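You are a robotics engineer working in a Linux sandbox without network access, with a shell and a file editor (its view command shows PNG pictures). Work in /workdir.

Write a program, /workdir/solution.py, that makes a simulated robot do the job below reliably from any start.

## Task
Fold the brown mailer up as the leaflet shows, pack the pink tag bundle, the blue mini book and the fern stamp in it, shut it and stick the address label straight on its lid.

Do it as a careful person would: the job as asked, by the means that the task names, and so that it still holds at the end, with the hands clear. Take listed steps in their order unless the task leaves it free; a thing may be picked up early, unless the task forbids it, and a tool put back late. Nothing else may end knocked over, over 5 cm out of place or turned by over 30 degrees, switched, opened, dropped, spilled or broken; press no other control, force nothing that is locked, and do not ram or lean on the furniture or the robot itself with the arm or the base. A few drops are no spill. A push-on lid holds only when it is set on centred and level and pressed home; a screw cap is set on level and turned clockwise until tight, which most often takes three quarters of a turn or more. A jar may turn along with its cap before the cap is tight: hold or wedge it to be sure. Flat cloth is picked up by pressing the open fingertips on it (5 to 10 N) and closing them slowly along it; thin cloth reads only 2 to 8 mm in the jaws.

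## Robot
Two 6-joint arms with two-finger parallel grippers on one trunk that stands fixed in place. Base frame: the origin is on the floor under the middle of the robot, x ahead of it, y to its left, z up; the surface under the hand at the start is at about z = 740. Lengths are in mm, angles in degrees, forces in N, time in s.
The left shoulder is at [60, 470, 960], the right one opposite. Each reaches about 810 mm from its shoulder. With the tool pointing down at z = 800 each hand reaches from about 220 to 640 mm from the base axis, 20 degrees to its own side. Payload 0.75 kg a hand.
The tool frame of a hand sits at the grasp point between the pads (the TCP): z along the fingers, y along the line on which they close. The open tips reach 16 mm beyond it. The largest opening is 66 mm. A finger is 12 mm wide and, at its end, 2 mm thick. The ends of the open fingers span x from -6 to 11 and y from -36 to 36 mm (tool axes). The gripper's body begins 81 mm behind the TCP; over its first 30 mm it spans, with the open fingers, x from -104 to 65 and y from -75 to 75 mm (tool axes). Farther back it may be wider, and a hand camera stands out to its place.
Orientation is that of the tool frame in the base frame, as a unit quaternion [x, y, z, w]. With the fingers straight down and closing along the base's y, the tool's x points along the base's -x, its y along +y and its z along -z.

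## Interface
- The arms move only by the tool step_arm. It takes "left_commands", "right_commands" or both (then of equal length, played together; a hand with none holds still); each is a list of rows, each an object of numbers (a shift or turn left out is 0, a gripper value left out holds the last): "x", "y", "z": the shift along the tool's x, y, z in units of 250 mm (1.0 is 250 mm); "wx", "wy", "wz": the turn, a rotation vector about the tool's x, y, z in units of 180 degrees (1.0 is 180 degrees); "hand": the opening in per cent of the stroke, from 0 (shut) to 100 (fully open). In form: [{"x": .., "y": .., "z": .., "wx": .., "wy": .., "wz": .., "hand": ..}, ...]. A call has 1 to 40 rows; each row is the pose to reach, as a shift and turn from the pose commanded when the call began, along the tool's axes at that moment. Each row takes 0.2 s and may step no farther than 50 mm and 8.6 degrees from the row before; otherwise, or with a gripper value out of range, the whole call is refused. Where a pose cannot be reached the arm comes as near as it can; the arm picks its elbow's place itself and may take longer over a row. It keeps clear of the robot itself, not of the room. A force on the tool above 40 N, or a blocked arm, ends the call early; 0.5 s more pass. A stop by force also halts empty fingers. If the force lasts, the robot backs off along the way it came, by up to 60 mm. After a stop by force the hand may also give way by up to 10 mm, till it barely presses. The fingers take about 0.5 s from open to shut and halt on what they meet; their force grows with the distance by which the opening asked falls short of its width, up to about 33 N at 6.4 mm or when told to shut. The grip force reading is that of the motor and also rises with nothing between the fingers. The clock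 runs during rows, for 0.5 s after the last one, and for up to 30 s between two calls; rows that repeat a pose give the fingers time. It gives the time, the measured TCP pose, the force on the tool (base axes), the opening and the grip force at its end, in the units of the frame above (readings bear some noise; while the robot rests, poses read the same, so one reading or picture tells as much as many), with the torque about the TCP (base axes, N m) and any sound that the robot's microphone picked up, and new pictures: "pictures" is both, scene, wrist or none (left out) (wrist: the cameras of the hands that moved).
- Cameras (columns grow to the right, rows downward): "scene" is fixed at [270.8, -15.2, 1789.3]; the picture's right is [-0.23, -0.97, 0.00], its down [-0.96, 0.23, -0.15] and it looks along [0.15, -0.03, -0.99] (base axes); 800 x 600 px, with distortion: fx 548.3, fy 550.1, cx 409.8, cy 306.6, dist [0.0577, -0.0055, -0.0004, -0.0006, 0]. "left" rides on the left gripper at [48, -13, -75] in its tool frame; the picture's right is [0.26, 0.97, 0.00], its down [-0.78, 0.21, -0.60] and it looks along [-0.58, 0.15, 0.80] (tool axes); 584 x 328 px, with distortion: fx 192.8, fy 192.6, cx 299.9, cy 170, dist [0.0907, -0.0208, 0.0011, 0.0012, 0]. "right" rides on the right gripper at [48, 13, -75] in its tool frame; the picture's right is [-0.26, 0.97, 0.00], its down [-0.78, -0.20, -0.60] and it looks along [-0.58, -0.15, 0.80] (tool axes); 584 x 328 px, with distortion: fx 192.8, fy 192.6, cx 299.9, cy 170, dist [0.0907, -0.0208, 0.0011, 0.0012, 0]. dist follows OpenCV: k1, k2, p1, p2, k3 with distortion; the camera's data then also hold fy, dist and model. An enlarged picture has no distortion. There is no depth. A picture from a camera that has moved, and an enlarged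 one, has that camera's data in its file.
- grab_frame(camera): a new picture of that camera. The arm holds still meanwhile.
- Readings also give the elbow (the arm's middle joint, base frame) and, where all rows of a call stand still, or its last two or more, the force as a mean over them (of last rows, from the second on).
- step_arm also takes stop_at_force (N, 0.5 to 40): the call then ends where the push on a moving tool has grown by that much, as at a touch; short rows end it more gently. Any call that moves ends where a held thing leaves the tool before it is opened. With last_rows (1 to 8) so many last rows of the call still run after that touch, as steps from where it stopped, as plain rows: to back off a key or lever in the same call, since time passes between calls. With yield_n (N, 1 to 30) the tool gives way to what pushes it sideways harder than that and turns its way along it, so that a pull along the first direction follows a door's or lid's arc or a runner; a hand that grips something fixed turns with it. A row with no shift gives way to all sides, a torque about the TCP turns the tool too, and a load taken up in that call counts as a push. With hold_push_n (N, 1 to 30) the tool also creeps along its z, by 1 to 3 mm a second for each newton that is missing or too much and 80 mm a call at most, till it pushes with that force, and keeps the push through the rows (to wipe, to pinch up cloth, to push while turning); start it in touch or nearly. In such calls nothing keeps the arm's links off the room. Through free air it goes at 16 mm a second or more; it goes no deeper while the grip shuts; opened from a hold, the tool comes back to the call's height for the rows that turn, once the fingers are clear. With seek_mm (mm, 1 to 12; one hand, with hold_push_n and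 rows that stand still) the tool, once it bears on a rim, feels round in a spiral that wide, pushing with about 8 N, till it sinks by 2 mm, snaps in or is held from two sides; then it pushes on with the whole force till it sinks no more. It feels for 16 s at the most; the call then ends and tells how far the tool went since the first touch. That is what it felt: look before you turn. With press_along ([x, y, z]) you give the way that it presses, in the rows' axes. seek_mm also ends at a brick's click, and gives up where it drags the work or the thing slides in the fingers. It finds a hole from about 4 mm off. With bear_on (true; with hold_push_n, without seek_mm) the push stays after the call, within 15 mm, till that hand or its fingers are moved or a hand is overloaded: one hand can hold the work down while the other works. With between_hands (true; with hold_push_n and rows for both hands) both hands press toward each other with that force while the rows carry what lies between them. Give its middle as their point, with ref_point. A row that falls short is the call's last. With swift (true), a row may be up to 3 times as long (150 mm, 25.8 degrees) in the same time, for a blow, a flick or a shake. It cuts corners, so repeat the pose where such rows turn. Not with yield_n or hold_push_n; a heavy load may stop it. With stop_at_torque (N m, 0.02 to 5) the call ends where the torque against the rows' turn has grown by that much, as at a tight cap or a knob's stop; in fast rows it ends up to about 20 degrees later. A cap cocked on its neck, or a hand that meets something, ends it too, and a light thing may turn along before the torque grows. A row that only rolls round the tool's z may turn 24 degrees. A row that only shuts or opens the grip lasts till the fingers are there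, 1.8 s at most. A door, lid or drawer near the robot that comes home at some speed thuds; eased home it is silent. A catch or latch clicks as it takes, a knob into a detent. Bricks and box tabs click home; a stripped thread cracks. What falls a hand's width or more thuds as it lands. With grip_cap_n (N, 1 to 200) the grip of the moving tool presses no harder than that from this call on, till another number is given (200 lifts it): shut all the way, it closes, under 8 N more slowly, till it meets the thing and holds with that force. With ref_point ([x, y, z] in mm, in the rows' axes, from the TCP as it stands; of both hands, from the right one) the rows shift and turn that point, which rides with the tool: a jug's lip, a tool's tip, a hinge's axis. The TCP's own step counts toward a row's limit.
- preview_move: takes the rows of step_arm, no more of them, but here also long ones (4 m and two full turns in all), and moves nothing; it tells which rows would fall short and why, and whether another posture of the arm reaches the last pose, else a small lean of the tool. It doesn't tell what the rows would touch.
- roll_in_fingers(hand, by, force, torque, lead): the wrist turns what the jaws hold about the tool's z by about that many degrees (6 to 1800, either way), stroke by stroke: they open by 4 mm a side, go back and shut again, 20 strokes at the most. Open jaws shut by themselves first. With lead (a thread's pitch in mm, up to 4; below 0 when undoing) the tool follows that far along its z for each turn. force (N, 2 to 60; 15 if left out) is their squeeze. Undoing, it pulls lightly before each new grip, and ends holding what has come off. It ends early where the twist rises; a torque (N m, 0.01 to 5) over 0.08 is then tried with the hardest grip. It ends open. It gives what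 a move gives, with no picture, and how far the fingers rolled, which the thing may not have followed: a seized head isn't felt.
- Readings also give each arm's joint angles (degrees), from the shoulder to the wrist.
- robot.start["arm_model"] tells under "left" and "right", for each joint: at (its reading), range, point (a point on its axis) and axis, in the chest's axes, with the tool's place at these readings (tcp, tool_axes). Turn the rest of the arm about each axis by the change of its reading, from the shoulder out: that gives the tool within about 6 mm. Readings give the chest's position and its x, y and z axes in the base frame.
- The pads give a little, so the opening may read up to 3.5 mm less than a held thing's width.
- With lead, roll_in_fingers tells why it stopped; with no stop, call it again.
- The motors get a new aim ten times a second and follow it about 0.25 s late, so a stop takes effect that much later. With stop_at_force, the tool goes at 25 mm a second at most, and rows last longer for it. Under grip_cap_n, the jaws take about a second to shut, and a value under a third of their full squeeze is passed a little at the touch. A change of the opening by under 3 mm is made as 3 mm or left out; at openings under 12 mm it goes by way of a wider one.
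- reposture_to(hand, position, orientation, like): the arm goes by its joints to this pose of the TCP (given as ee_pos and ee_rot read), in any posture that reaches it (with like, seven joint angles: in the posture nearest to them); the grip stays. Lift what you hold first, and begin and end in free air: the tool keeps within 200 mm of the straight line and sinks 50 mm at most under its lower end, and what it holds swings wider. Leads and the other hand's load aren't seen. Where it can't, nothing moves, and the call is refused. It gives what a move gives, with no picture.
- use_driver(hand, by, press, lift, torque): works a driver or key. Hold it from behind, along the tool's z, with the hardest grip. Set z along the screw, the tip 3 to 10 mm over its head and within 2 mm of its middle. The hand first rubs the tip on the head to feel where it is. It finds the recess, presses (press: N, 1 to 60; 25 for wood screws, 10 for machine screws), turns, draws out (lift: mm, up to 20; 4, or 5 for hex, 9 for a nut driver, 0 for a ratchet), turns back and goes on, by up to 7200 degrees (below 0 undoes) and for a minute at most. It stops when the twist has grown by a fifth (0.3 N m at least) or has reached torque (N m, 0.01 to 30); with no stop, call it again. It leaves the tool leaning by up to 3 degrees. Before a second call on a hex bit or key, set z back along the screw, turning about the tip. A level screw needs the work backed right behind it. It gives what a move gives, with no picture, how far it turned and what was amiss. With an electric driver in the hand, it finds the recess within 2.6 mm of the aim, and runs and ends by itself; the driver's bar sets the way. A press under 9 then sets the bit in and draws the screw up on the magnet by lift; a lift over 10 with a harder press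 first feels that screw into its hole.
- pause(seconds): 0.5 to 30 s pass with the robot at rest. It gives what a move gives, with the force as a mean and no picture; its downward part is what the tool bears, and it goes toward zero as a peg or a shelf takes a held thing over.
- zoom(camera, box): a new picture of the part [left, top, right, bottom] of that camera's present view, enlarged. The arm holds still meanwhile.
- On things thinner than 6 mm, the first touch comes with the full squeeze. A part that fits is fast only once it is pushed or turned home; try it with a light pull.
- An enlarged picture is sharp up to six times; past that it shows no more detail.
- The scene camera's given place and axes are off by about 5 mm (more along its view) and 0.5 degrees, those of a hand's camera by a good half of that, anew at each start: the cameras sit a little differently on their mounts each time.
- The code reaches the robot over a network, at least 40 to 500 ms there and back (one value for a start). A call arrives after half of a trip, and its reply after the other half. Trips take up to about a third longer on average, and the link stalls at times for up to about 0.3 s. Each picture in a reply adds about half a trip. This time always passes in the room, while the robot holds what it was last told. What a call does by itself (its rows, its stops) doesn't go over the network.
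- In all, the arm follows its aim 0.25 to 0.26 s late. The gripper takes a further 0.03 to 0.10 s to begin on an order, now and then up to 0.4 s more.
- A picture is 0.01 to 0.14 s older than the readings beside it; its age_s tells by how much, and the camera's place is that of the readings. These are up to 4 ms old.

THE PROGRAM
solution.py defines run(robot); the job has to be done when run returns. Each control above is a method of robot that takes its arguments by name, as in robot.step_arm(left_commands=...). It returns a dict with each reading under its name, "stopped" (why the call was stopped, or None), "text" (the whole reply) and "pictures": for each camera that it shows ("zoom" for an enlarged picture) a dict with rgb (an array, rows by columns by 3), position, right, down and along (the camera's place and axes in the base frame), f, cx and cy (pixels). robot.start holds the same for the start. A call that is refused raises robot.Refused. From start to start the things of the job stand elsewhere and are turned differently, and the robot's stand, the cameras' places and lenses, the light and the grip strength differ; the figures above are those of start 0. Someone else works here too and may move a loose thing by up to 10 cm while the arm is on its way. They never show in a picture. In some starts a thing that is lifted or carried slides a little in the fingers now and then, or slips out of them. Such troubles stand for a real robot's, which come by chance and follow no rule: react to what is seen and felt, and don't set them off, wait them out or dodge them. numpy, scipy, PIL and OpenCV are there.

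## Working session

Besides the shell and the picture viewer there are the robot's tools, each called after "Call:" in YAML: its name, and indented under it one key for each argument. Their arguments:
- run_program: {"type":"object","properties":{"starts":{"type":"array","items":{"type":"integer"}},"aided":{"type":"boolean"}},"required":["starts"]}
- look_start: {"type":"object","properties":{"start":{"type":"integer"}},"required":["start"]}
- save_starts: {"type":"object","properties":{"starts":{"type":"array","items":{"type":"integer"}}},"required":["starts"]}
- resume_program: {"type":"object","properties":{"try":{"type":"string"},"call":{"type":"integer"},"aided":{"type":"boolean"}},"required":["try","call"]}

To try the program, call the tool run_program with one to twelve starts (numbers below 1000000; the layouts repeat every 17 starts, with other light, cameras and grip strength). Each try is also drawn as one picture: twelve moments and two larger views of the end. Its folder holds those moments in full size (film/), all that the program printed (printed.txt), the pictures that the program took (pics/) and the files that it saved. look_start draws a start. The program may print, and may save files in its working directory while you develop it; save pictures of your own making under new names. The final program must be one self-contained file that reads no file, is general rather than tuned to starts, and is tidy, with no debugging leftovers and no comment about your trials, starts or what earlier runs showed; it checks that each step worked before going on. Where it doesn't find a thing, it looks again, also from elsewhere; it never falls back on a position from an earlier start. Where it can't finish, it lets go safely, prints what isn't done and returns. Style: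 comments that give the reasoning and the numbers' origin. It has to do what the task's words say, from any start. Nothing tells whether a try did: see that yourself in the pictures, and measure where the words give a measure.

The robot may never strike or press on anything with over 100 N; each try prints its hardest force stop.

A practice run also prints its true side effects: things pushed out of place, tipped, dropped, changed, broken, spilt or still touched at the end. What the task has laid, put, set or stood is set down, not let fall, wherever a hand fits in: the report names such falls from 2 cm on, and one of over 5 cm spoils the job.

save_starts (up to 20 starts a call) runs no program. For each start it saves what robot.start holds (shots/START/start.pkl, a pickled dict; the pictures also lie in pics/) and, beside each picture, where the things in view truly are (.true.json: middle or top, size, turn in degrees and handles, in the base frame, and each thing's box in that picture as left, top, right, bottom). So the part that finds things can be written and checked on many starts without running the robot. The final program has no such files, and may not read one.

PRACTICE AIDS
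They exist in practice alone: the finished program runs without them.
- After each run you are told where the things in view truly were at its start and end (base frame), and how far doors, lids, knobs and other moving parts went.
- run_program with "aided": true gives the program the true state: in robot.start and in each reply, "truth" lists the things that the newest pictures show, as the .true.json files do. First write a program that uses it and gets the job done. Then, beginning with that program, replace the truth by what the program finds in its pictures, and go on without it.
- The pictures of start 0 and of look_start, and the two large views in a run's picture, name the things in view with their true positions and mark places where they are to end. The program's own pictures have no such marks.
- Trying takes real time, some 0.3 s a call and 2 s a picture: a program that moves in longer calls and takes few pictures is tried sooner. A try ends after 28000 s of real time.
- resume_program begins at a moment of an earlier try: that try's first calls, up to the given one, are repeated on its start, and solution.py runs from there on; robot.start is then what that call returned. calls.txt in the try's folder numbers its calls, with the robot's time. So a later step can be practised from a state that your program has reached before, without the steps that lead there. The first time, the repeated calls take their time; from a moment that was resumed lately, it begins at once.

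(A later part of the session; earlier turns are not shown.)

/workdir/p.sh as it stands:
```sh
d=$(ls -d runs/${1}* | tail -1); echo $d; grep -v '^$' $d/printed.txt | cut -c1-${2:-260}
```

```bash
cd /workdir; cat dev.py; sh p.sh 051_start0 200 | head -70
```

```text
# ---- dev helpers
import pickle,base64,os,io,traceback,time,sys
np.set_printoptions(precision=1, suppress=True, linewidth=220)
PEEK=True; STATE=None; TRUTH=True; STOP_AT=None; MOCKED=False; CAP=6
class Spy:
    def __init__(s,r): s.r=r; s.start=r.start; s.Refused=r.Refused; s.n=0; s.truth={}; s.t=0; s.pics=[]; s.count=0; s.all=[]
    def __getattr__(s,name):
        f=getattr(s.r,name)
        def g(**k):
            r=f(**k); s.n+=1; s.t=r.get('t',s.t)
            if name in('zoom','grab_frame'): s.truth.update({t['name']:t for t in r.get('truth') or []}); s.pics.append(s.n)
            for p in r.get('pictures',{}).values(): p['idx']=s.count; s.count+=1
            for l in r['text'].split('\n'):
                if name in('step_arm','reposture_to') and not l.startswith(('t:','left_','right_','chest','left joints','right joints','taken','stops so far','stopped in')) and l and not MOCKED: print('  NOTE',s.n,l[:200])
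            return r
        return g
def part_name(t):
    w=t['name'].split()[2:]; s={'left':' L','right':' R'}.get(w[0],''); w=' '.join(w[1:] if s else w)
    return {'front wall':'front','back wall':'back','tuck flap':'flap','lid wing':'wing','outer wall':'outer','wall top':'top','inner wall':'inner'}.get(w,w)+s
def centre_of(n):
    o=np.array(PANELS[n][3],float); return (o.min(0)+o.max(0))/2
def true_state(T,guess):
    m=T.get('brown mailer')
    if m is None: return None,set()
    parts={part_name(t):t for t in T.values() if 'now' in t and t['name'].startswith('brown')}
    M=Mailer(m['centre'][0],m['centre'][1],wrap(m['yaw']+90),{**guess,**{n:t['now'] for n,t in parts.items()}})
    free=set()
    for n in parts:
        p=PANELS[n][0]
        while p!='bottom': free.add(p); p=PANELS[p][0]
    free=sorted(free-set(parts))
    if free:
        from scipy.optimize import least_squares
        f=lambda x:np.concatenate([M.copy(dict(zip(free,x))).point(n,*centre_of(n))-vec(*t['centre']) for n,t in parts.items()]+[0.02*(x-[M.folds[n] for n in free])])
        M.folds.update(zip(free,least_squares(f,[M.folds[n] for n in free]).x))
    M.tilt=m.get('tilt',0)
    return M,set(parts)|set(free)
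def mine(b,p):
    c,off=b.OFF; return turn(Z*off[2])@(vec(*p)-c)+c+vec(off[0],off[1],0)
def short(M,known=NAMES,skip=True):
    return ' '.join('%s=%.0f%s'%(n.replace('front','F').replace('back','B').replace('ear','e').replace('inner','i').replace('outer','o').replace('top','t').replace('wing','w').replace(' ',''),M.folds[n],'?'*(n not in known)) for n in NAMES if abs(M.folds[n])>1.5)+' @%.0f,%.0f,%.1f'%(M.x,M.y,M.yaw)
def caller():
    f=sys._getframe(1); out=[]
    while f:
        n=f.f_code.co_name
        if n not in('track','look','<lambda>','until','run','real_run','wrapped','<module>','<listcomp>','<genexpr>') and n in globals() or n in('moved','hold','clamp','steady','slide'): out.append(n)
        f=f.f_back
    return '<'.join(out[:3])
def record(b,kind,shots,**more):
    if MOCKED: return
    d=dict(kind=kind,shots=[(s.idx,s.arm and s.arm.side,s.arm and s.q) for s in shots],scene_error=b.scene_error,
           arms={a.side:dict(offsets=a.offsets,mount=a.mount,q=a.q,duty=b.duty[a],width=a.width) for a in b.arms},truth=dict(b.link.truth),OFF=getattr(b,'OFF',None),**more)
    with open('look_%04d.pkl'%b.link.n,'wb') as f: pickle.dump(d,f)
real_shot=Shot.__init__; TAKEN=[]
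def shot_init(s,picture,arm=None):
    real_shot(s,picture,arm); s.idx=picture.get('idx'); TAKEN.append((s.idx,arm and arm.side,arm and arm.q))
Shot.__init__=shot_init
def plain(M): return M and (M.x,M.y,M.yaw,dict(M.folds))
real_shots=Bench.shots
def spy_shots(b,points):
    b.link.truth.clear(); b.taken=real_shots(b,points); return b.taken
Bench.shots=spy_shots
real_track=globals().get('track')
def track(b,mailer,loose):
    if MOCKED: b.shots(mailer.outline()); return mailer
    t0=time.process_time(); seen=None
    if real_track:
        try: seen=real_track(b,mailer,loose)
        except Failed as e:
            print('  track failed',e)
            if not TRUTH: record(b,'track',b.taken,prior=plain(mailer),loose=loose,true=None,known=set(),where=caller()); raise
    else: b.shots(mailer.outline())
    shots=b.taken; pics=list(b.link.pics); dt=time.process_time()-t0
    T,known=true_state(b.link.truth,(seen or mailer).folds)
    if TRUTH and (T is None or set(loose[:4])-known):
        for c in('scene','left','right'): b.link.grab_frame(camera=c)
        T,known=true_state(b.link.truth,(seen or mailer).folds)
    b.link.pics=pics; tilt=0
    if T and hasattr(b,'OFF'): tilt=T.tilt; T=Mailer(*mine(b,(T.x,T.y,0))[:2],T.yaw+b.OFF[1][2],T.folds)
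    record(b,'track',shots,prior=plain(mailer),loose=loose,true=plain(T),known=known,where=caller(),seen=plain(seen))
    line='%d %ds %s: %s'%(b.link.n,b.link.t,caller(),short(T,known) if T else short(seen or mailer))+(' tilt %d'%tilt if tilt else '')
    if T and seen:
        bad={n:round(seen.folds[n]-T.folds[n]) for n in known if abs(seen.folds[n]-T.folds[n])>(4 if n[:3] not in('top','inn') else 15)}
        line+=' | err %.1f %.1f %.1f %s'%(seen.x-T.x,seen.y-T.y,seen.yaw-T.yaw,bad or '')
    print(line)
    return (T or seen or mailer) if TRUTH else seen
def true_thing(b,name,size):
    t=b.link.truth.get(name)
    if t: return Thing(mine(b,t['centre']),t['yaw']+b.OFF[1][2]+90*(t['size'][1]>t['size'][0]),size)
def wrap_finder(fname,tname,size):
    real=globals().get(fname)
    def wrapped(b,*a):
        name=tname(*a); b.link.truth.clear(); n0=len(TAKEN); seen=None; arm=a[0] if a and isinstance(a[0],Arm) else None
        if real and not MOCKED:
            try: seen=real(b,*a)
            except Failed as e:
                print('  %s failed'%fname,e)
                if not TRUTH: raise
        elif arm: close_up(b,arm,a[-1].corners(25))
        else:
            for h in b.arms: b.watch(h)
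            shoot(b)
        T=hasattr(b,'OFF') and true_thing(b,name,size(*a))
        if not T and TRUTH:
            for c in('scene','left','right'): b.link.grab_frame(camera=c)
            T=true_thing(b,name,size(*a))
        if not MOCKED:
            with open('look_%04d.pkl'%b.link.n,'wb') as f: pickle.dump(dict(kind=fname,name=name,shots=TAKEN[n0:],scene_error=b.scene_error,arm=arm and arm.side,arms={h.side:dict(offsets=h.offsets,mount=h.mount,q=h.q) for h in b.arms},truth=dict(b.link.truth),OFF=getattr(b,'OFF',None),mailer=plain(b.mailer)),f)
            print(b.link.n,fname,name,T and (T.centre.round(),round(T.yaw)),seen and (('err',seen.centre-T.centre,round(wrap(seen.yaw-T.yaw,180),1)) if T else (seen.centre.round(),round(seen.yaw))))
        if not TRUTH: return seen
        T=T or seen or (a[-1] if arm else None)
        if not T: raise Failed('no truth for '+name)
        if name=='address label':
            T.yaw=wrap(T.yaw,180); b.things['label']=T; b.things['feeder']=Thing(T.at(38,0,-37),T.yaw,FEEDER_SIZE)
        else: b.things[name]=T
        return T
    globals()[fname]=wrapped
wrap_finder('find_item',lambda n:n,lambda n:ITEMS[n]); wrap_finder('check_item',lambda a,n,t:n,lambda a,n,t:ITEMS[n])
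wrap_finder('find_label',lambda:'address label',lambda:LABEL_SIZE); wrap_finder('check_label',lambda a,t:'address label',lambda a,t:LABEL_SIZE)
if 'label_in_hand' not in globals():
    def label_in_hand(b,arm,R):
        b.link.truth.clear(); tip=arm.pose()[0]; pts=np.array([tip+vec(u,v,w) for u in(-20,90) for v in(-45,45) for w in(-70,10)])
        shots=[close_up(b,a,pts) for a in(None,*b.arms)]; record(b,'label',shots,mailer=plain(b.mailer)); MOCKED or print('label in hand',b.link.truth.get('address label'),tip)
        return np.zeros(3),0
real_measure=measure_robot
def measure_robot(b):
    if MOCKED:
        b.link.grab_frame(camera='scene'); b.mailer=true_state(b.link.truth,{})[0]; park(b,*b.arms)
    else: real_measure(b)
    T=true_state(b.link.truth,{})[0]
    if T: b.OFF=vec(T.x,T.y,0),vec(b.mailer.x-T.x,b.mailer.y-T.y,b.mailer.yaw-T.yaw)
    MOCKED or print('survey',short(b.mailer),T and b.OFF[1],b.left.offsets,b.right.offsets)
class Pk(pickle.Pickler):
    def persistent_id(s,o): return o.__name__ if isinstance(o,type) and o.__module__==Arm.__module__ else None
class Unpk(pickle.Unpickler):
    def persistent_load(s,n): return globals()[n]
def save(b):
    if MOCKED: return
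    d={k:v for k,v in b.__dict__.items() if k not in('link','reply','taken','cameras')}
    cams={a:{**s.__dict__,'tint':None,'given':{**s.given.__dict__,'rgb':s.given.rgb.shape}} for a,s in b.cameras.items()}
    with open('ck_%04d.pkl'%b.link.n,'wb') as f: Pk(f).dump((d,cams,b.link.n))
real_until=Bench.until
def until(b,done,step,*a,**k):
    def logged():
        if b.mailer: save(b)
        if STOP_AT and STOP_AT(b): end(); raise SystemExit
        try: step()
        except Failed:
            print('  FAILED at',b.link.n,'>'.join('%s:%d'%(f.name,f.lineno) for f in traceback.extract_tb(sys.exc_info()[2])[1:] if f.name!='<lambda>'))
            if MOCKED: raise SystemExit
            raise
    if a and CAP: a=(min(a[0],CAP),)
    return real_until(b,done,logged,*a,**k)
Bench.until=until
def peek(b,tag):
    if MOCKED: return
    b.link.truth.clear(); pics=list(b.link.pics)
    for c in('scene','left','right'): b.link.grab_frame(camera=c)
    T,known=true_state(b.link.truth,{})
    if T: print('  %d peek %s'%(b.link.n,tag),short(Mailer(*mine(b,(T.x,T.y,0))[:2],T.yaw+b.OFF[1][2],T.folds),known),'tilt',T.tilt)
real_wait=Robot.wait
def wait(b,seconds):
    real_wait(b,seconds)
    if PEEK and seconds>10 and sys._getframe(1).f_code.co_name!='fold_front_ear': peek(b,'dwell')
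Robot.wait=wait
real_move=Robot.move
def move(b,paths,*a,**k):
    try: return real_move(b,paths,*a,**k)
    finally:
        if not MOCKED and b.mailer:
            f=sys._getframe(1)
            if PEEK and f.f_code.co_name=='hook' and len(next(iter(paths.values())))>15: peek(b,'hook %s'%[round(x) for x in next(iter(paths)).miss()])
            with open('trace.txt','a') as o: o.write('%d %s:%d '%(b.link.n,f.f_code.co_name,f.f_lineno)+' | '.join('%s tip %s miss %s F %s w %.1f'%(h.side[0],b.mailer.local(h.pose()[0]).round(),h.miss()@b.mailer.R,(h.force@b.mailer.R).round(),h.width) for h in paths)+'\n')
Robot.move=move
real_grip=Bench.grip
def grip(b,arm,force):
    real_grip(b,arm,force)
    if MOCKED: arm.width=next((s[1] for n,s in ITEMS.items() if n not in b.packed),0) if force==8 else 2.2
    else: print('  %d grip %.1f miss %s'%(b.link.n,arm.width,arm.miss()))
Bench.grip=grip
real_init=Bench.__init__
def init(b,link):
    if STATE is None: return real_init(b,link)
    d,cams,n=Unpk(io.BytesIO(base64.b64decode(STATE))).load(); b.__dict__.update(d); b.link=link; link.n=n; b.reply=link.start; b.cameras={}
    for a,s in cams.items():
        v=object.__new__(View); v.__dict__.update(s['given']); v.rgb=np.zeros(v.rgb,np.uint8); c=b.cameras[a]=object.__new__(Shot); c.__dict__.update(s); c.given=v
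Bench.__init__=init
def end(): print("\n"*(0 if MOCKED else 4000))
real_run=run
def run(robot):
    try: real_run(Spy(robot))
    except SystemExit: return
    except Exception: print('CRASH',traceback.format_exc()[-900:])
    end()
runs/051_start0
survey  @316,-25,-23.1 [ 3.1  0.8 -0.1] [ 0.1  0.1  0.1  0.7 -1.6 -1.7] [-1.3 -0.3  0.1  3.7 -0.   2.2]
73 find_item pink tag bundle (array([479., 287., 748.]), -85) None
74 find_item blue mini book (array([570., 330., 748.]), -153) None
75 find_item fern stamp (array([396., 275., 748.]), 42) None
76 find_label address label (array([ 498., -373.,  815.]), 19) None
95 118s slide<fold_box:  @397,-16,-7.1
114 149s slide<fold_box:  @410,-22,-1.1
122 161s moved<hold<hook:  @410,-22,-1.1
  NOTE 130 left hand out of reach, approached as far as the arm can: row 9 (row 9: the arm would meet the other arm; short by 13.0 mm and 1.0 degrees)
  133 peek hook [-19, 4, -55]  @410,-20,-2.1 tilt 0
  FAILED at 134 raise_front:1087>hook:1073>move:1832>move:513
stopped in row 4 (left hand): the force on the tool passed its limit at 63 N (the readings are from after the stop); the commanded pose is now the measured one; letting go and looking again
148 197s fold_box:  @411,-20,-1.1
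156 209s moved<hold<hook:  @412,-20,-1.1
  NOTE 164 left hand out of reach, approached as far as the arm can: row 9 (row 9: the arm would meet the other arm; short by 15.0 mm and 1.0 degrees)
  167 peek hook [-24, 2, -55]  @408,-19,-1.1 tilt 0
  FAILED at 168 raise_front:1087>hook:1073>move:1832>move:513
stopped in row 4 (left hand): the force on the tool passed its limit at 55 N (the readings are from after the stop); the commanded pose is now the measured one; letting go and looking again
182 245s fold_box:  @409,-20,-1.1
190 257s moved<hold<hook:  @409,-19,-1.1
  NOTE 198 left hand out of reach, approached as far as the arm can: row 9 (row 9: the arm would meet the other arm; short by 11.0 mm and 1.0 degrees)
  201 peek hook [-25, 3, -54]  @405,-17,-1.1 tilt 0
  FAILED at 202 raise_front:1087>hook:1073>move:1832>move:513
stopped in row 4 (left hand): the force on the tool passed its limit at 56 N (the readings are from after the stop); the commanded pose is now the measured one; letting go and looking again
216 293s fold_box:  @406,-17,-0.1
221 302s moved<hold<hook:  @406,-17,-0.1
  NOTE 226 left hand out of reach, approached as far as the arm can: row 9 (row 9: the arm would meet the other arm; short by 12.0 mm and 1.0 degrees)
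  229 peek hook [-25, 2, -54]  @400,-16,-0.1 tilt 0
  FAILED at 230 raise_front:1087>hook:1073>move:1832>move:513
stopped in row 4 (left hand): the force on the tool passed its limit at 55 N (the readings are from after the stop); the commanded pose is now the measured one; letting go and looking again
244 336s fold_box:  @401,-17,-0.1
249 345s moved<hold<hook:  @401,-17,-0.1
  NOTE 257 left hand out of reach, approached as far as the arm can: row 9 (row 9: the arm would meet the other arm; short by 12.0 mm and 1.0 degrees)
  260 peek hook [-24, 3, -53]  @396,-16,0.9 tilt 0
  FAILED at 261 raise_front:1087>hook:1073>move:1832>move:513
stopped in row 4 (left hand): the force on the tool passed its limit at 62 N (the readings are from after the stop); the commanded pose is now the measured one; letting go and looking again
275 381s fold_box:  @398,-16,0.9
281 391s moved<hold<hook:  @398,-16,0.9
  NOTE 286 left hand out of reach, approached as far as the arm can: row 9 (row 9: the arm would meet the other arm; short by 10.0 mm and 1.0 degrees)
  289 peek hook [-26, 2, -55]  @392,-17,0.9 tilt 0
  FAILED at 290 raise_front:1087>hook:1073>move:1832>move:513
stopped in row 4 (left hand): the force on the tool passed its limit at 59 N (the readings are from after the stop); the commanded pose is now the measured one; letting go and looking again
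304 425s fold_box:  @393,-17,1.9
Stopped: stopped in row 4 (left hand): the force on the tool passed its limit at 59 N (the readings are from after the stop); the commanded pose is now the measured one. Not done: folding the mailer, 
```

```bash
cd /workdir; grep -n "def raise_front" -A48 src/i_fold.py; sh p.sh 051_start9 200 | head -40; cat k.py; cat x1.py
```

```text
55:def raise_front(b):
56-    """Push the front wall up and over, far enough for it to spring back upright."""
57-    # Both hands reach farthest near the robot's middle line.
58-    arm, other, v = b.left, b.right, np.clip(10 - b.mailer.y, 28, 70)
59-    edge = (-134, v)
60-    if height(b, arm, 'front', edge) < 15:
61-        return hook(b, arm, 'front', edge, (1, 0), 72.5, (0, 77, -90), 48, ((72, -v), None))
62-    b.hold(other, (40, 60), (-90, 55, -90))
63-    R, ahead, start = b.aim(arm, 0, 80, -90), b.mailer.R[:, 0], b.mailer.folds['front']
64-
65-    def against(a):
66-        """At first the wall's edge rides on the finger; beyond upright the tip bears on its face."""
67-        r, off, past = (72, 0, 10 + a / 8) if a < 90 else (55, 2.5, 0)
68-        spoke, normal = Z * sind(a) - ahead * cosd(a), ahead * sind(a) + Z * cosd(a)
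69-        point = b.at(arm, -61.5, max(v, 45), CARD / 2) + r * spoke - off * normal + past * R[:, 2]
70-        return lower_jaw(point, R), R, None, resistance(a, 180) / r * normal + ahead * max(0, 1 - a / 90)
71-    # The jaws' play takes 8 degrees off the bend; a second go adds what the first fell short by.
72-    top = b.bent['front'] = min(163, b.bent['front'] + (88 - start) / 0.64 if start > 70 else overbend(88) + 8)
73-    outside = against(start)[0] - 8 * ahead
74-    b.enter(arm, [(outside, R), against(top)], 100)
75-    b.move({arm: [(outside + 80 * Z,), (outside,)]})
76-    b.move({arm: [against(a) for a in np.linspace(start, 86, 12)]}, step=6)
77-    b.move({arm: [against(a) for a in np.linspace(95, top, 7)]}, step=10)
78-    b.settle(arm)
79-    b.wait(12)
80-    b.move({arm: [(against(a)[0], R, None, FREE) for a in (140, 125, 110, 96, 70)]}, step=10)
81-    b.leave(arm, against(70)[0] + 70 * Z)
82-    b.release(other)
83-    b.look({'front': 86})
84-
85-
86-def raise_back(b, arm):
87-    """Raise the back wall by a wing of the lid, which keeps the lid in line with the wall."""
88-    other, name, edge = b.other(arm), named('wing', arm), (200, 145.2)
89-    if height(b, arm, name, edge) < 7:
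90-        return hook(b, arm, name, edge, (0, -1), 63.5, (-90, 68, -90), 30, ((200, 20), None))
91-
92-    def grip(wall, lid, wing, opening=0):
93-        """The lower finger lies under the wing, 38 mm from its crease."""
94-        R, t = b.panel(name, {'back': wall, 'lid': lid, name: wing})
95-        return (R @ vec(200, arm.sign * 119.7, JAW * opening or CARD / 2) + t,
96-                R @ pointing(-90 * arm.sign, 0, -90 * arm.sign), opening)
97-    top = 159       # with the give of lid and wing this bends the wall to about 145 degrees
98-
99-    def over(wall):
100-        """The lid is held back a little so that it passes above the front wall."""
101-        part = (wall - 76) / (top - 76)
102-        return grip(wall, -7 - 23 * part, -6 - 4 * part)
103-    b.hold(other, (-15, 45), (-90, 66))
runs/051_start9
survey  @357,-118,-23.8 [-8.6  0.2  0.2] [ 0.7  0.1  0.2 -1.6  1.8 -3.3] [ 1.3  0.3 -0.3 -3.1  2.1 -3.7]
73 find_item pink tag bundle (array([442., 309., 748.]), 137) None
74 find_item blue mini book (array([569., 290., 748.]), 81) None
75 find_item fern stamp (array([352., 216., 748.]), 84) None
76 find_label address label (array([ 417., -454.,  815.]), 30) None
95 155s slide<fold_box:  @410,-79,-4.8
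111 188s slide<fold_box:  @410,-81,0.2
118 202s moved<hold<hook:  @411,-80,0.2
  129 peek hook [-18, -5, -6] F=8 B=11 oL=2 @410,-83,3.2 tilt 11
139 248s hook<raise_front<fold_box:  @408,-84,3.2
147 263s moved<hold<hook:  @408,-83,3.2
  158 peek hook [-16, -3, -6] F=9 B=11 oL=2 @407,-85,5.2 tilt 11
168 309s hook<raise_front<fold_box:  @405,-87,5.2
174 322s moved<hold<hook:  @406,-86,5.2
  183 peek hook [-16, -5, -3] F=10 B=12 oL=2 @405,-88,7.2 tilt 12
193 368s hook<raise_front<fold_box:  @404,-90,7.2
201 383s moved<hold<hook:  @404,-89,7.2
  211 peek hook [-16, -6, -5] F=9 B=11 oL=2 @403,-92,9.2 tilt 11
221 430s hook<raise_front<fold_box:  @401,-94,9.2
229 445s moved<hold<hook:  @402,-94,9.2
  238 peek hook [-16, -4, -6] F=8 B=11 oL=2 @401,-94,10.2 tilt 11
248 490s hook<raise_front<fold_box:  @399,-95,10.2
254 503s moved<hold<hook:  @399,-95,10.2
  263 peek hook [-13, -5, -2] F=9 B=12 oL=2 @399,-96,11.2 tilt 12
273 549s hook<raise_front<fold_box:  @396,-98,11.2
Stopped: no progress. Not done: folding the mailer, packing the pink tag bundle, packing the blue mini book, packing the fern stamp, shutting the mailer, sticking the label on, smoothing the label.
exec(open('t5.py').read().split("if __name__")[0])
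np.set_printoptions(precision=0,suppress=True,linewidth=200)
st=pickle.load(open('shots/16/start.pkl','rb')); L,Rr=Arm('left',st),Arm('right',st)
def hand_cloud(w):
    P={}
    g=lambda *r:np.stack(np.meshgrid(*[np.linspace(a,b,max(2,int((b-a)/9)+1)) for a,b in r]),-1).reshape(-1,3)
    P['rail']=g((-22,22),(-75,75),(-111,-81)); P['knob']=np.vstack([g((-104,-50),(-25,25),(-111,-81)),g((-50,0),(-12,12),(-111,-81))])
    P['cam']=g((22,65),(-35,35),(-111,-70)); P['base']=g((-35,35),(-38,38),(-230,-111))
    F=[]
    for sg in(1,-1):
        for d in range(24,98,6):
            e=min(d,62); F+=[(x,sg*(w/2+y),16-d) for x in np.linspace(-4-.21*e,8+.4*e,4) for y in(.087*d,min(23,2+.47*e))]
    P['finger']=np.array(F); return P
EDT={}
for i,n in enumerate(NAMES): EDT[n]=cv2.distanceTransform((FLAT!=i).astype(np.uint8),cv2.DIST_L2,5)/2
def clear(tip,R,opening,M,skip=(),lim=10):
    out={}; Rs,ts=M.frames()
    for part,P in hand_cloud(opening*.66).items():
        W=tip+(P-TIP)@R.T
        for i,n in enumerate(NAMES):
            if part=='finger' and n in skip: continue
            l=(W-ts[i])@Rs[i]; d=np.hypot(EDT[n][flat_cell(l[:,0],l[:,1])],np.maximum(0,abs(l[:,2]-1.5)-1.5)).min()
            if d<lim: out[part+'>'+n]=round(d)
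        d=np.hypot(np.maximum(0,W[:,0]-185),np.maximum(0,W[:,2]-833)).min()
        if d<15: out[part+'>platform']=round(d)
    return out
def follow(arm,poses):
    res=[]
    for q in arm.postures(*poses[0][:2]):
        qs=[q]
        for p in poses[1:]:
            q=arm.solve(p[0],p[1],q)
            if q is None: break
            qs.append(q)
        else:
            qs=np.array(qs); res.append('margin %.0f j5 %.0f..%.0f j4 %.0f..%.0f j6 %.0f..%.0f elbow %.0f'%(min(map(arm.margin,qs)),qs[:,4].min(),qs[:,4].max(),qs[:,3].min(),qs[:,3].max(),qs[:,5].min(),qs[:,5].max(),qs[:,2].min()))
    return res
_HC={}
def fast(tip,R,opening,fr,names,skip=()):
    """least clearance of the hand (fingers ignored for panels in skip) -> (value, what)"""
    if opening not in _HC:
        H=hand_cloud(opening*.66); _HC[opening]=(np.vstack(list(H.values()))-TIP,np.concatenate([[k]*len(v) for k,v in H.items()]))
    P,lab=_HC[opening]; W=tip+P@R.T; best=(99,'')
    for n in names:
        i=NAMES.index(n); l=(W-fr[1][i])@fr[0][i]; d=np.hypot(EDT[n][flat_cell(l[:,0],l[:,1])],np.maximum(0,abs(l[:,2]-1.5)-1.5))
        if n in skip: d=np.where(lab=='finger',d*4,d)
        j=d.argmin(); best=min(best,(d[j],lab[j]+'>'+n))
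    d=np.hypot(np.maximum(0,W[:,0]-185),np.maximum(0,W[:,2]-833))-12; best=min(best,(d.min(),'platform'))
    d=W[:,2]-743; best=min(best,(d.min(),'table'))
    return best
real_swing=Robot.swing
def swing(s,arm,tip,R,later=()):
    rating,q=arm.posture_for([(tip,R),*later])
    if rating<3:
        print('rating',round(rating,1),arm.side,caller(),short(s.mailer) if s.mailer else '')
        if rating<0:
          for q in arm.postures(tip,R):
            print('  from',q.round())
            for k in range(len(later)):
                r=arm.room(q,later[:k+1]); qq=q
                for p in later[:k+1]:
                    for part in (.25,.5,.75,1):
                        a,Ra=arm.pose(qq); qq2=arm.solve(a+(p[0]-a)*part,turn(turn_of(p[1]@Ra.T)*part)@Ra,qq)
                        if qq2 is None: break
                        qq=qq2
                print('    ',k,round(r),qq.round())
    return real_swing(s,arm,tip,R,later)
Robot.swing=swing
real_best=Bench.best_place
def best(s,*a,**k):
    m=real_best(s,*a,**k); print('place',a[:3],m.x,m.y); return m
Bench.best_place=best
real_plan=Robot.plan
def plan(s,*a):
    try: return real_plan(s,*a)
    except Failed as e: print(e); raise
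Robot.plan=plan
real_curl=curl_strip
def curl_strip(b,arm):
    real_curl(b,arm); b.mailer.folds['front']=84 if arm.sign>0 else 91; b.mailer.folds['back']=82 if arm.sign>0 else 92
```

```bash
cd /workdir; for s in 0 2 7 4 9; do echo == $s; grep -n "hook:" runs/050_start$s/trace.txt | head -12 | cut -c1-220; grep "peek hook" runs/050_start$s/printed.txt | head -3; done
```

```text
== 0
26:118 hook:1052 l tip [-107.   36.   16.] miss [-0.3  0.3  0.5] F [1. 0. 2.] w 65.7
27:119 hook:1054 l tip [-109.   39.    6.] miss [-2.5  3.  -1.7] F [-2.  5.  9.] w 65.7
28:120 hook:1058 r tip [19. 41.  2.] miss [-12.8   5.1   0.4] F [7. 4. 9.] w 0.0 | l tip [-109.   38.    6.] miss [-1.8  2.1 -1.3] F [-10.   6.  11.] w 66.1
29:124 hook:1064 l tip [-68.  44.  60.] miss [14.4  8.9 -0.9] F [-1. -0. -4.] w 65.7 | r tip [18. 40.  3.] miss [-14.    4.4   0.6] F [ 1.  1. 11.] w 0.0
30:125 hook:1067 l tip [-118.   36.  109.] miss [-1.2  0.1  1.1] F [ 0. -1. -4.] w 65.7 | r tip [18. 39.  3.] miss [-0.1 -1.3  0.6] F [7. 6. 4.] w 0.0
40:144 hook:1052 l tip [-106.   37.   17.] miss [1.1 0.5 1.7] F [0. 1. 2.] w 65.7
44:148 hook:1054 l tip [-109.   38.    5.] miss [-2.1  1.5 -2. ] F [-2.  7.  8.] w 65.7
45:149 hook:1058 r tip [18. 41.  2.] miss [-13.5   4.1   0.2] F [5. 2. 9.] w 0.0 | l tip [-108.   37.    6.] miss [-1.2  0.2 -1. ] F [-10.   3.   8.] w 66.1
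46:153 hook:1064 l tip [-71.  46.  58.] miss [11.1  9.5 -3.3] F [-0.  0. -4.] w 65.7 | r tip [18. 39.  2.] miss [-14.4   2.6   0.2] F [-1. -3. 12.] w 0.0
47:154 hook:1067 l tip [-120.   36.  106.] miss [-3.4 -0.7 -1.8] F [ 1. -0. -4.] w 65.7 | r tip [16. 37.  3.] miss [-1.2 -1.6  0.4] F [5. 5. 3.] w 0.0
54:170 hook:1052 l tip [-109.   38.   15.] miss [-1.9  0.6 -0. ] F [ 0. -1.  2.] w 65.7
58:174 hook:1054 l tip [-108.   42.    6.] miss [-1.3  4.5 -1.5] F [-1. -0. 10.] w 65.7
  124 peek hook [15, 9, -1]  @403,-25,-1.1 tilt 0
  153 peek hook [11, 9, -3]  @400,-26,-1.1 tilt 0
  179 peek hook [16, 9, -2]  @397,-28,-1.1 tilt 0
== 2
54:160 hook:1052 l tip [-108.   28.   14.] miss [-1.4 -0.1 -1. ] F [ 1. -2.  3.] w 66.1
56:162 hook:1054 l tip [-106.   27.    7.] miss [ 0.7 -1.3 -0.1] F [-1.  2.  8.] w 65.9
57:163 hook:1058 r tip [22. 29.  1.] miss [-9.9  0.9 -0.6] F [ 8.  2. 10.] w 0.0 | l tip [-106.   28.    6.] miss [ 1.3 -0.3 -1. ] F [-8. -1. 10.] w 66.1
58:167 hook:1064 l tip [-68.  38.  59.] miss [14.   9.7 -2.7] F [-1.  0. -4.] w 66.1 | r tip [22. 28.  2.] miss [-10.   -0.   -0.3] F [ 3. -1. 11.] w 0.0
59:168 hook:1067 l tip [-119.   27.  108.] miss [-1.9 -0.8  0.8] F [ 1. -0. -3.] w 66.1 | r tip [22. 27.  1.] miss [-0.1 -1.5 -0.3] F [5. 7. 4.] w 0.0
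69:187 hook:1052 l tip [-108.   28.   16.] miss [-1.4 -0.3  0.8] F [ 1. -0.  3.] w 66.1
71:189 hook:1054 l tip [-106.   29.    7.] miss [ 0.7  1.  -0.9] F [-2.  4.  9.] w 65.9
72:190 hook:1058 r tip [21. 30.  2.] miss [-10.6   2.   -0.1] F [8. 5. 8.] w 0.0 | l tip [-105.   28.    7.] miss [ 1.4  0.3 -0.4] F [-10.   4.   9.] w 66.1
73:194 hook:1064 l tip [-69.  37.  58.] miss [13.7  9.4 -3.4] F [-1.  0. -4.] w 66.1 | r tip [20. 29.  2.] miss [-12.2   1.1  -0.3] F [ 1. -1.  9.] w 0.0
74:195 hook:1067 l tip [-119.   27.  106.] miss [-1.7 -1.3 -1. ] F [ 0. -1. -3.] w 66.1 | r tip [19. 27.  2.] miss [-1.1 -1.6  0. ] F [5. 5. 5.] w 0.0
84:214 hook:1052 l tip [-108.   28.   15.] miss [-0.9 -0.4 -0.2] F [-0. -0.  3.] w 66.1
86:216 hook:1054 l tip [-107.   28.    7.] miss [ 0.3 -0.  -0.2] F [-2.  3.  8.] w 66.1
  167 peek hook [14, 10, -3]  @408,-4,-0.8 tilt 0
  194 peek hook [14, 9, -3]  @405,-5,-0.8 tilt 0
  221 peek hook [14, 9, -2]  @404,-7,-0.8 tilt 0
== 7
43:142 hook:1052 l tip [-109.   28.   15.] miss [-2.5  0.4 -0.2] F [ 0. -1.  2.] w 66.0
47:146 hook:1054 l tip [-110.   30.    7.] miss [-2.7  1.5 -0.7] F [-1.  2. 10.] w 65.8
48:147 hook:1058 r tip [21. 31.  3.] miss [-11.3   3.5   1. ] F [ 7.  3. 10.] w 0.0 | l tip [-108.   29.    8.] miss [-1.3  0.9  0.2] F [-10.   2.  12.] w 66.0
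49:151 hook:1064 l tip [-68.  36.  59.] miss [14.   7.5 -1.8] F [-1.  0. -4.] w 66.0 | r tip [20. 31.  3.] miss [-11.5   2.7   0.9] F [ 5.  2. 13.] w 0.0
50:152 hook:1067 l tip [-117.   26.  109.] miss [-0.4 -2.3  1.5] F [-0.  2. -4.] w 66.0 | r tip [19. 29.  3.] miss [-1.3 -2.1 -0.4] F [6. 6. 4.] w 0.0
57:168 hook:1052 l tip [-107.   28.   13.] miss [ 0.1  0.5 -2.2] F [-1. -0.  3.] w 66.0
59:170 hook:1054 l tip [-108.   24.    7.] miss [-0.7 -3.9  0.1] F [ 1. -0.  6.] w 65.8
60:171 hook:1058 r tip [18. 32.  2.] miss [-13.6   4.3   0.4] F [ 2. -1. 11.] w 0.0 | l tip [-106.   24.    7.] miss [ 0.8 -3.9 -0.1] F [-9.  2.  5.] w 66.0
61:175 hook:1064 l tip [-69.  37.  60.] miss [13.3  9.1 -1.6] F [-1.  0. -4.] w 66.0 | r tip [17. 32.  3.] miss [-14.7   4.    0.5] F [ 4.  2. 10.] w 0.0
62:176 hook:1067 l tip [-118.   27.  108.] miss [-1.6 -1.   0.6] F [ 1.  1. -3.] w 66.0 | r tip [17. 30.  3.] miss [ 0.  -1.6  0.8] F [6. 6. 3.] w 0.0
72:195 hook:1052 l tip [-106.   28.   16.] miss [ 0.5 -0.3  0.6] F [ 1. -0.  2.] w 66.0
73:196 hook:1054 l tip [-108.   30.    7.] miss [-0.7  2.5 -0.5] F [-1.  4. 12.] w 65.8
  151 peek hook [14, 8, -2]  @408,-8,0.3 tilt 0
  175 peek hook [13, 9, -2]  @403,-8,0.3 tilt 0
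  201 peek hook [14, 7, 0]  @397,-10,0.3 tilt 0
== 4
27:119 hook:1052 l tip [-106.   28.   15.] miss [ 0.5  0.  -0.8] F [ 1. -0.  2.] w 65.7
28:120 hook:1054 l tip [-108.   31.    6.] miss [-0.8  2.6 -1.1] F [0. 2. 9.] w 65.3
29:121 hook:1058 r tip [20. 31.  1.] miss [-11.8   2.9  -0.8] F [ 4. -0.  9.] w 0.0 | l tip [-107.   30.    6.] miss [-0.4  1.9 -1.1] F [-9.  3.  8.] w 66.1
30:125 hook:1064 l tip [-68.  37.  60.] miss [14.4  8.8 -1.5] F [-1. -0. -3.] w 65.7 | r tip [20. 31.  2.] miss [-11.7   3.   -0.2] F [-0. -2. 11.] w 0.0
31:126 hook:1067 l tip [-116.   28.  109.] miss [ 0.4 -0.4  1.7] F [-0.  0. -4.] w 65.7 | r tip [20. 30.  2.] miss [-0.4 -0.5 -0.3] F [6. 5. 5.] w 0.0
41:145 hook:1052 l tip [-106.   28.   16.] miss [ 0.6 -0.3  0.6] F [0. 0. 2.] w 65.7
42:146 hook:1054 l tip [-108.   31.    6.] miss [-0.8  2.6 -1.1] F [ 1. -1. 12.] w 65.2
43:147 hook:1058 r tip [21. 31.  1.] miss [-10.8   3.3  -0.8] F [ 6.  1. 10.] w 0.0 | l tip [-108.   30.    7.] miss [-0.7  1.8 -0.7] F [-7. -0.  9.] w 66.1
44:151 hook:1064 l tip [-84.  30.  58.] miss [-1.5  1.6 -3.4] F [-5.  1. -3.] w 66.1 | r tip [21. 31.  1.] miss [-11.4   3.   -0.6] F [ 3.  0. 10.] w 0.0
45:152 hook:1067 l tip [-117.   28.  109.] miss [-0.4 -0.1  1.4] F [ 1.  0. -4.] w 65.7 | r tip [20. 30.  2.] miss [-0.1 -0.9  0.8] F [7. 6. 4.] w 0.0
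92:235 hook:1052 l tip [199. 122.  17.] miss [-1.3  1.9 -3. ] F [-1.  1.  2.] w 65.7
96:239 hook:1054 l tip [199. 121.  12.] miss [-0.8  1.  -0.6] F [-8.  5.  9.] w 65.5
  125 peek hook [14, 9, -1] F=3 @402,-18,1.3 tilt 0
  151 peek hook [-1, 2, -3] F=49 @396,-19,1.3 tilt 0
  244 peek hook [0, 1, -1] wL=29 @322,-13,1.3 tilt 0
== 9
29:121 hook:1052 l tip [-107.   71.   15.] miss [-0.4  0.5 -0.6] F [ 1. -2.  2.] w 65.8
30:122 hook:1054 l tip [-108.   72.    8.] miss [-1.2  2.3  0.2] F [-2.  6. 13.] w 65.5
31:123 hook:1058 r tip [23. 70.  3.] miss [-8.4  1.6  1.4] F [7. 3. 8.] w 0.0 | l tip [-108.   72.    8.] miss [-1.6  2.2  0.2] F [-9.  5. 13.] w 66.0
32:127 hook:1064 l tip [-67.  80.  59.] miss [15.5 10.1 -1.9] F [-0. -0. -5.] w 65.8 | r tip [23. 69.  3.] miss [-8.4  0.7  1.4] F [ 0. -1. 11.] w 0.0
33:128 hook:1067 l tip [-119.   69.  109.] miss [-1.9 -1.1  1.4] F [-1. -1. -4.] w 65.8 | r tip [21. 68.  4.] miss [-1.7 -0.9  0.4] F [6. 7. 4.] w 0.0
43:147 hook:1052 l tip [-108.   69.   15.] miss [-0.8 -0.9 -0.1] F [ 0. -1.  3.] w 65.8
47:151 hook:1054 l tip [-111.   71.    7.] miss [-3.9  1.  -0.5] F [-1.  0. 12.] w 65.8
48:152 hook:1058 r tip [22. 72.  3.] miss [-8.8  2.9  1. ] F [ 6.  2. 10.] w 0.0 | l tip [-110.   72.    7.] miss [-3.   1.6 -0.1] F [-9.  2. 11.] w 66.0
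49:156 hook:1064 l tip [-82.  72.  58.] miss [ 0.1  2.  -3.4] F [-4. -2. -4.] w 66.0 | r tip [23. 72.  3.] miss [-8.4  2.8  1.3] F [ 3.  2. 10.] w 0.0
50:157 hook:1067 l tip [-119.   69.  108.] miss [-1.7 -0.6  0.9] F [ 1. -0. -4.] w 65.8 | r tip [23. 72.  4.] miss [ 0.2 -0.1  0.7] F [5. 5. 4.] w 0.0
95:238 hook:1052 r tip [ 200. -119.   21.] miss [-0.3  0.8  0.2] F [2. 1. 2.] w 65.5
96:239 hook:1054 r tip [ 197. -121.   12.] miss [-2.5 -1.2  0.1] F [-3. -2. 11.] w 65.0
  127 peek hook [16, 10, -2] F=6 @405,-81,-0.8 tilt 0
  156 peek hook [0, 2, -3] F=53 @396,-81,0.2 tilt 0
  244 peek hook [-2, -3, -2] wR=27 @320,-87,1.2 tilt 0
```

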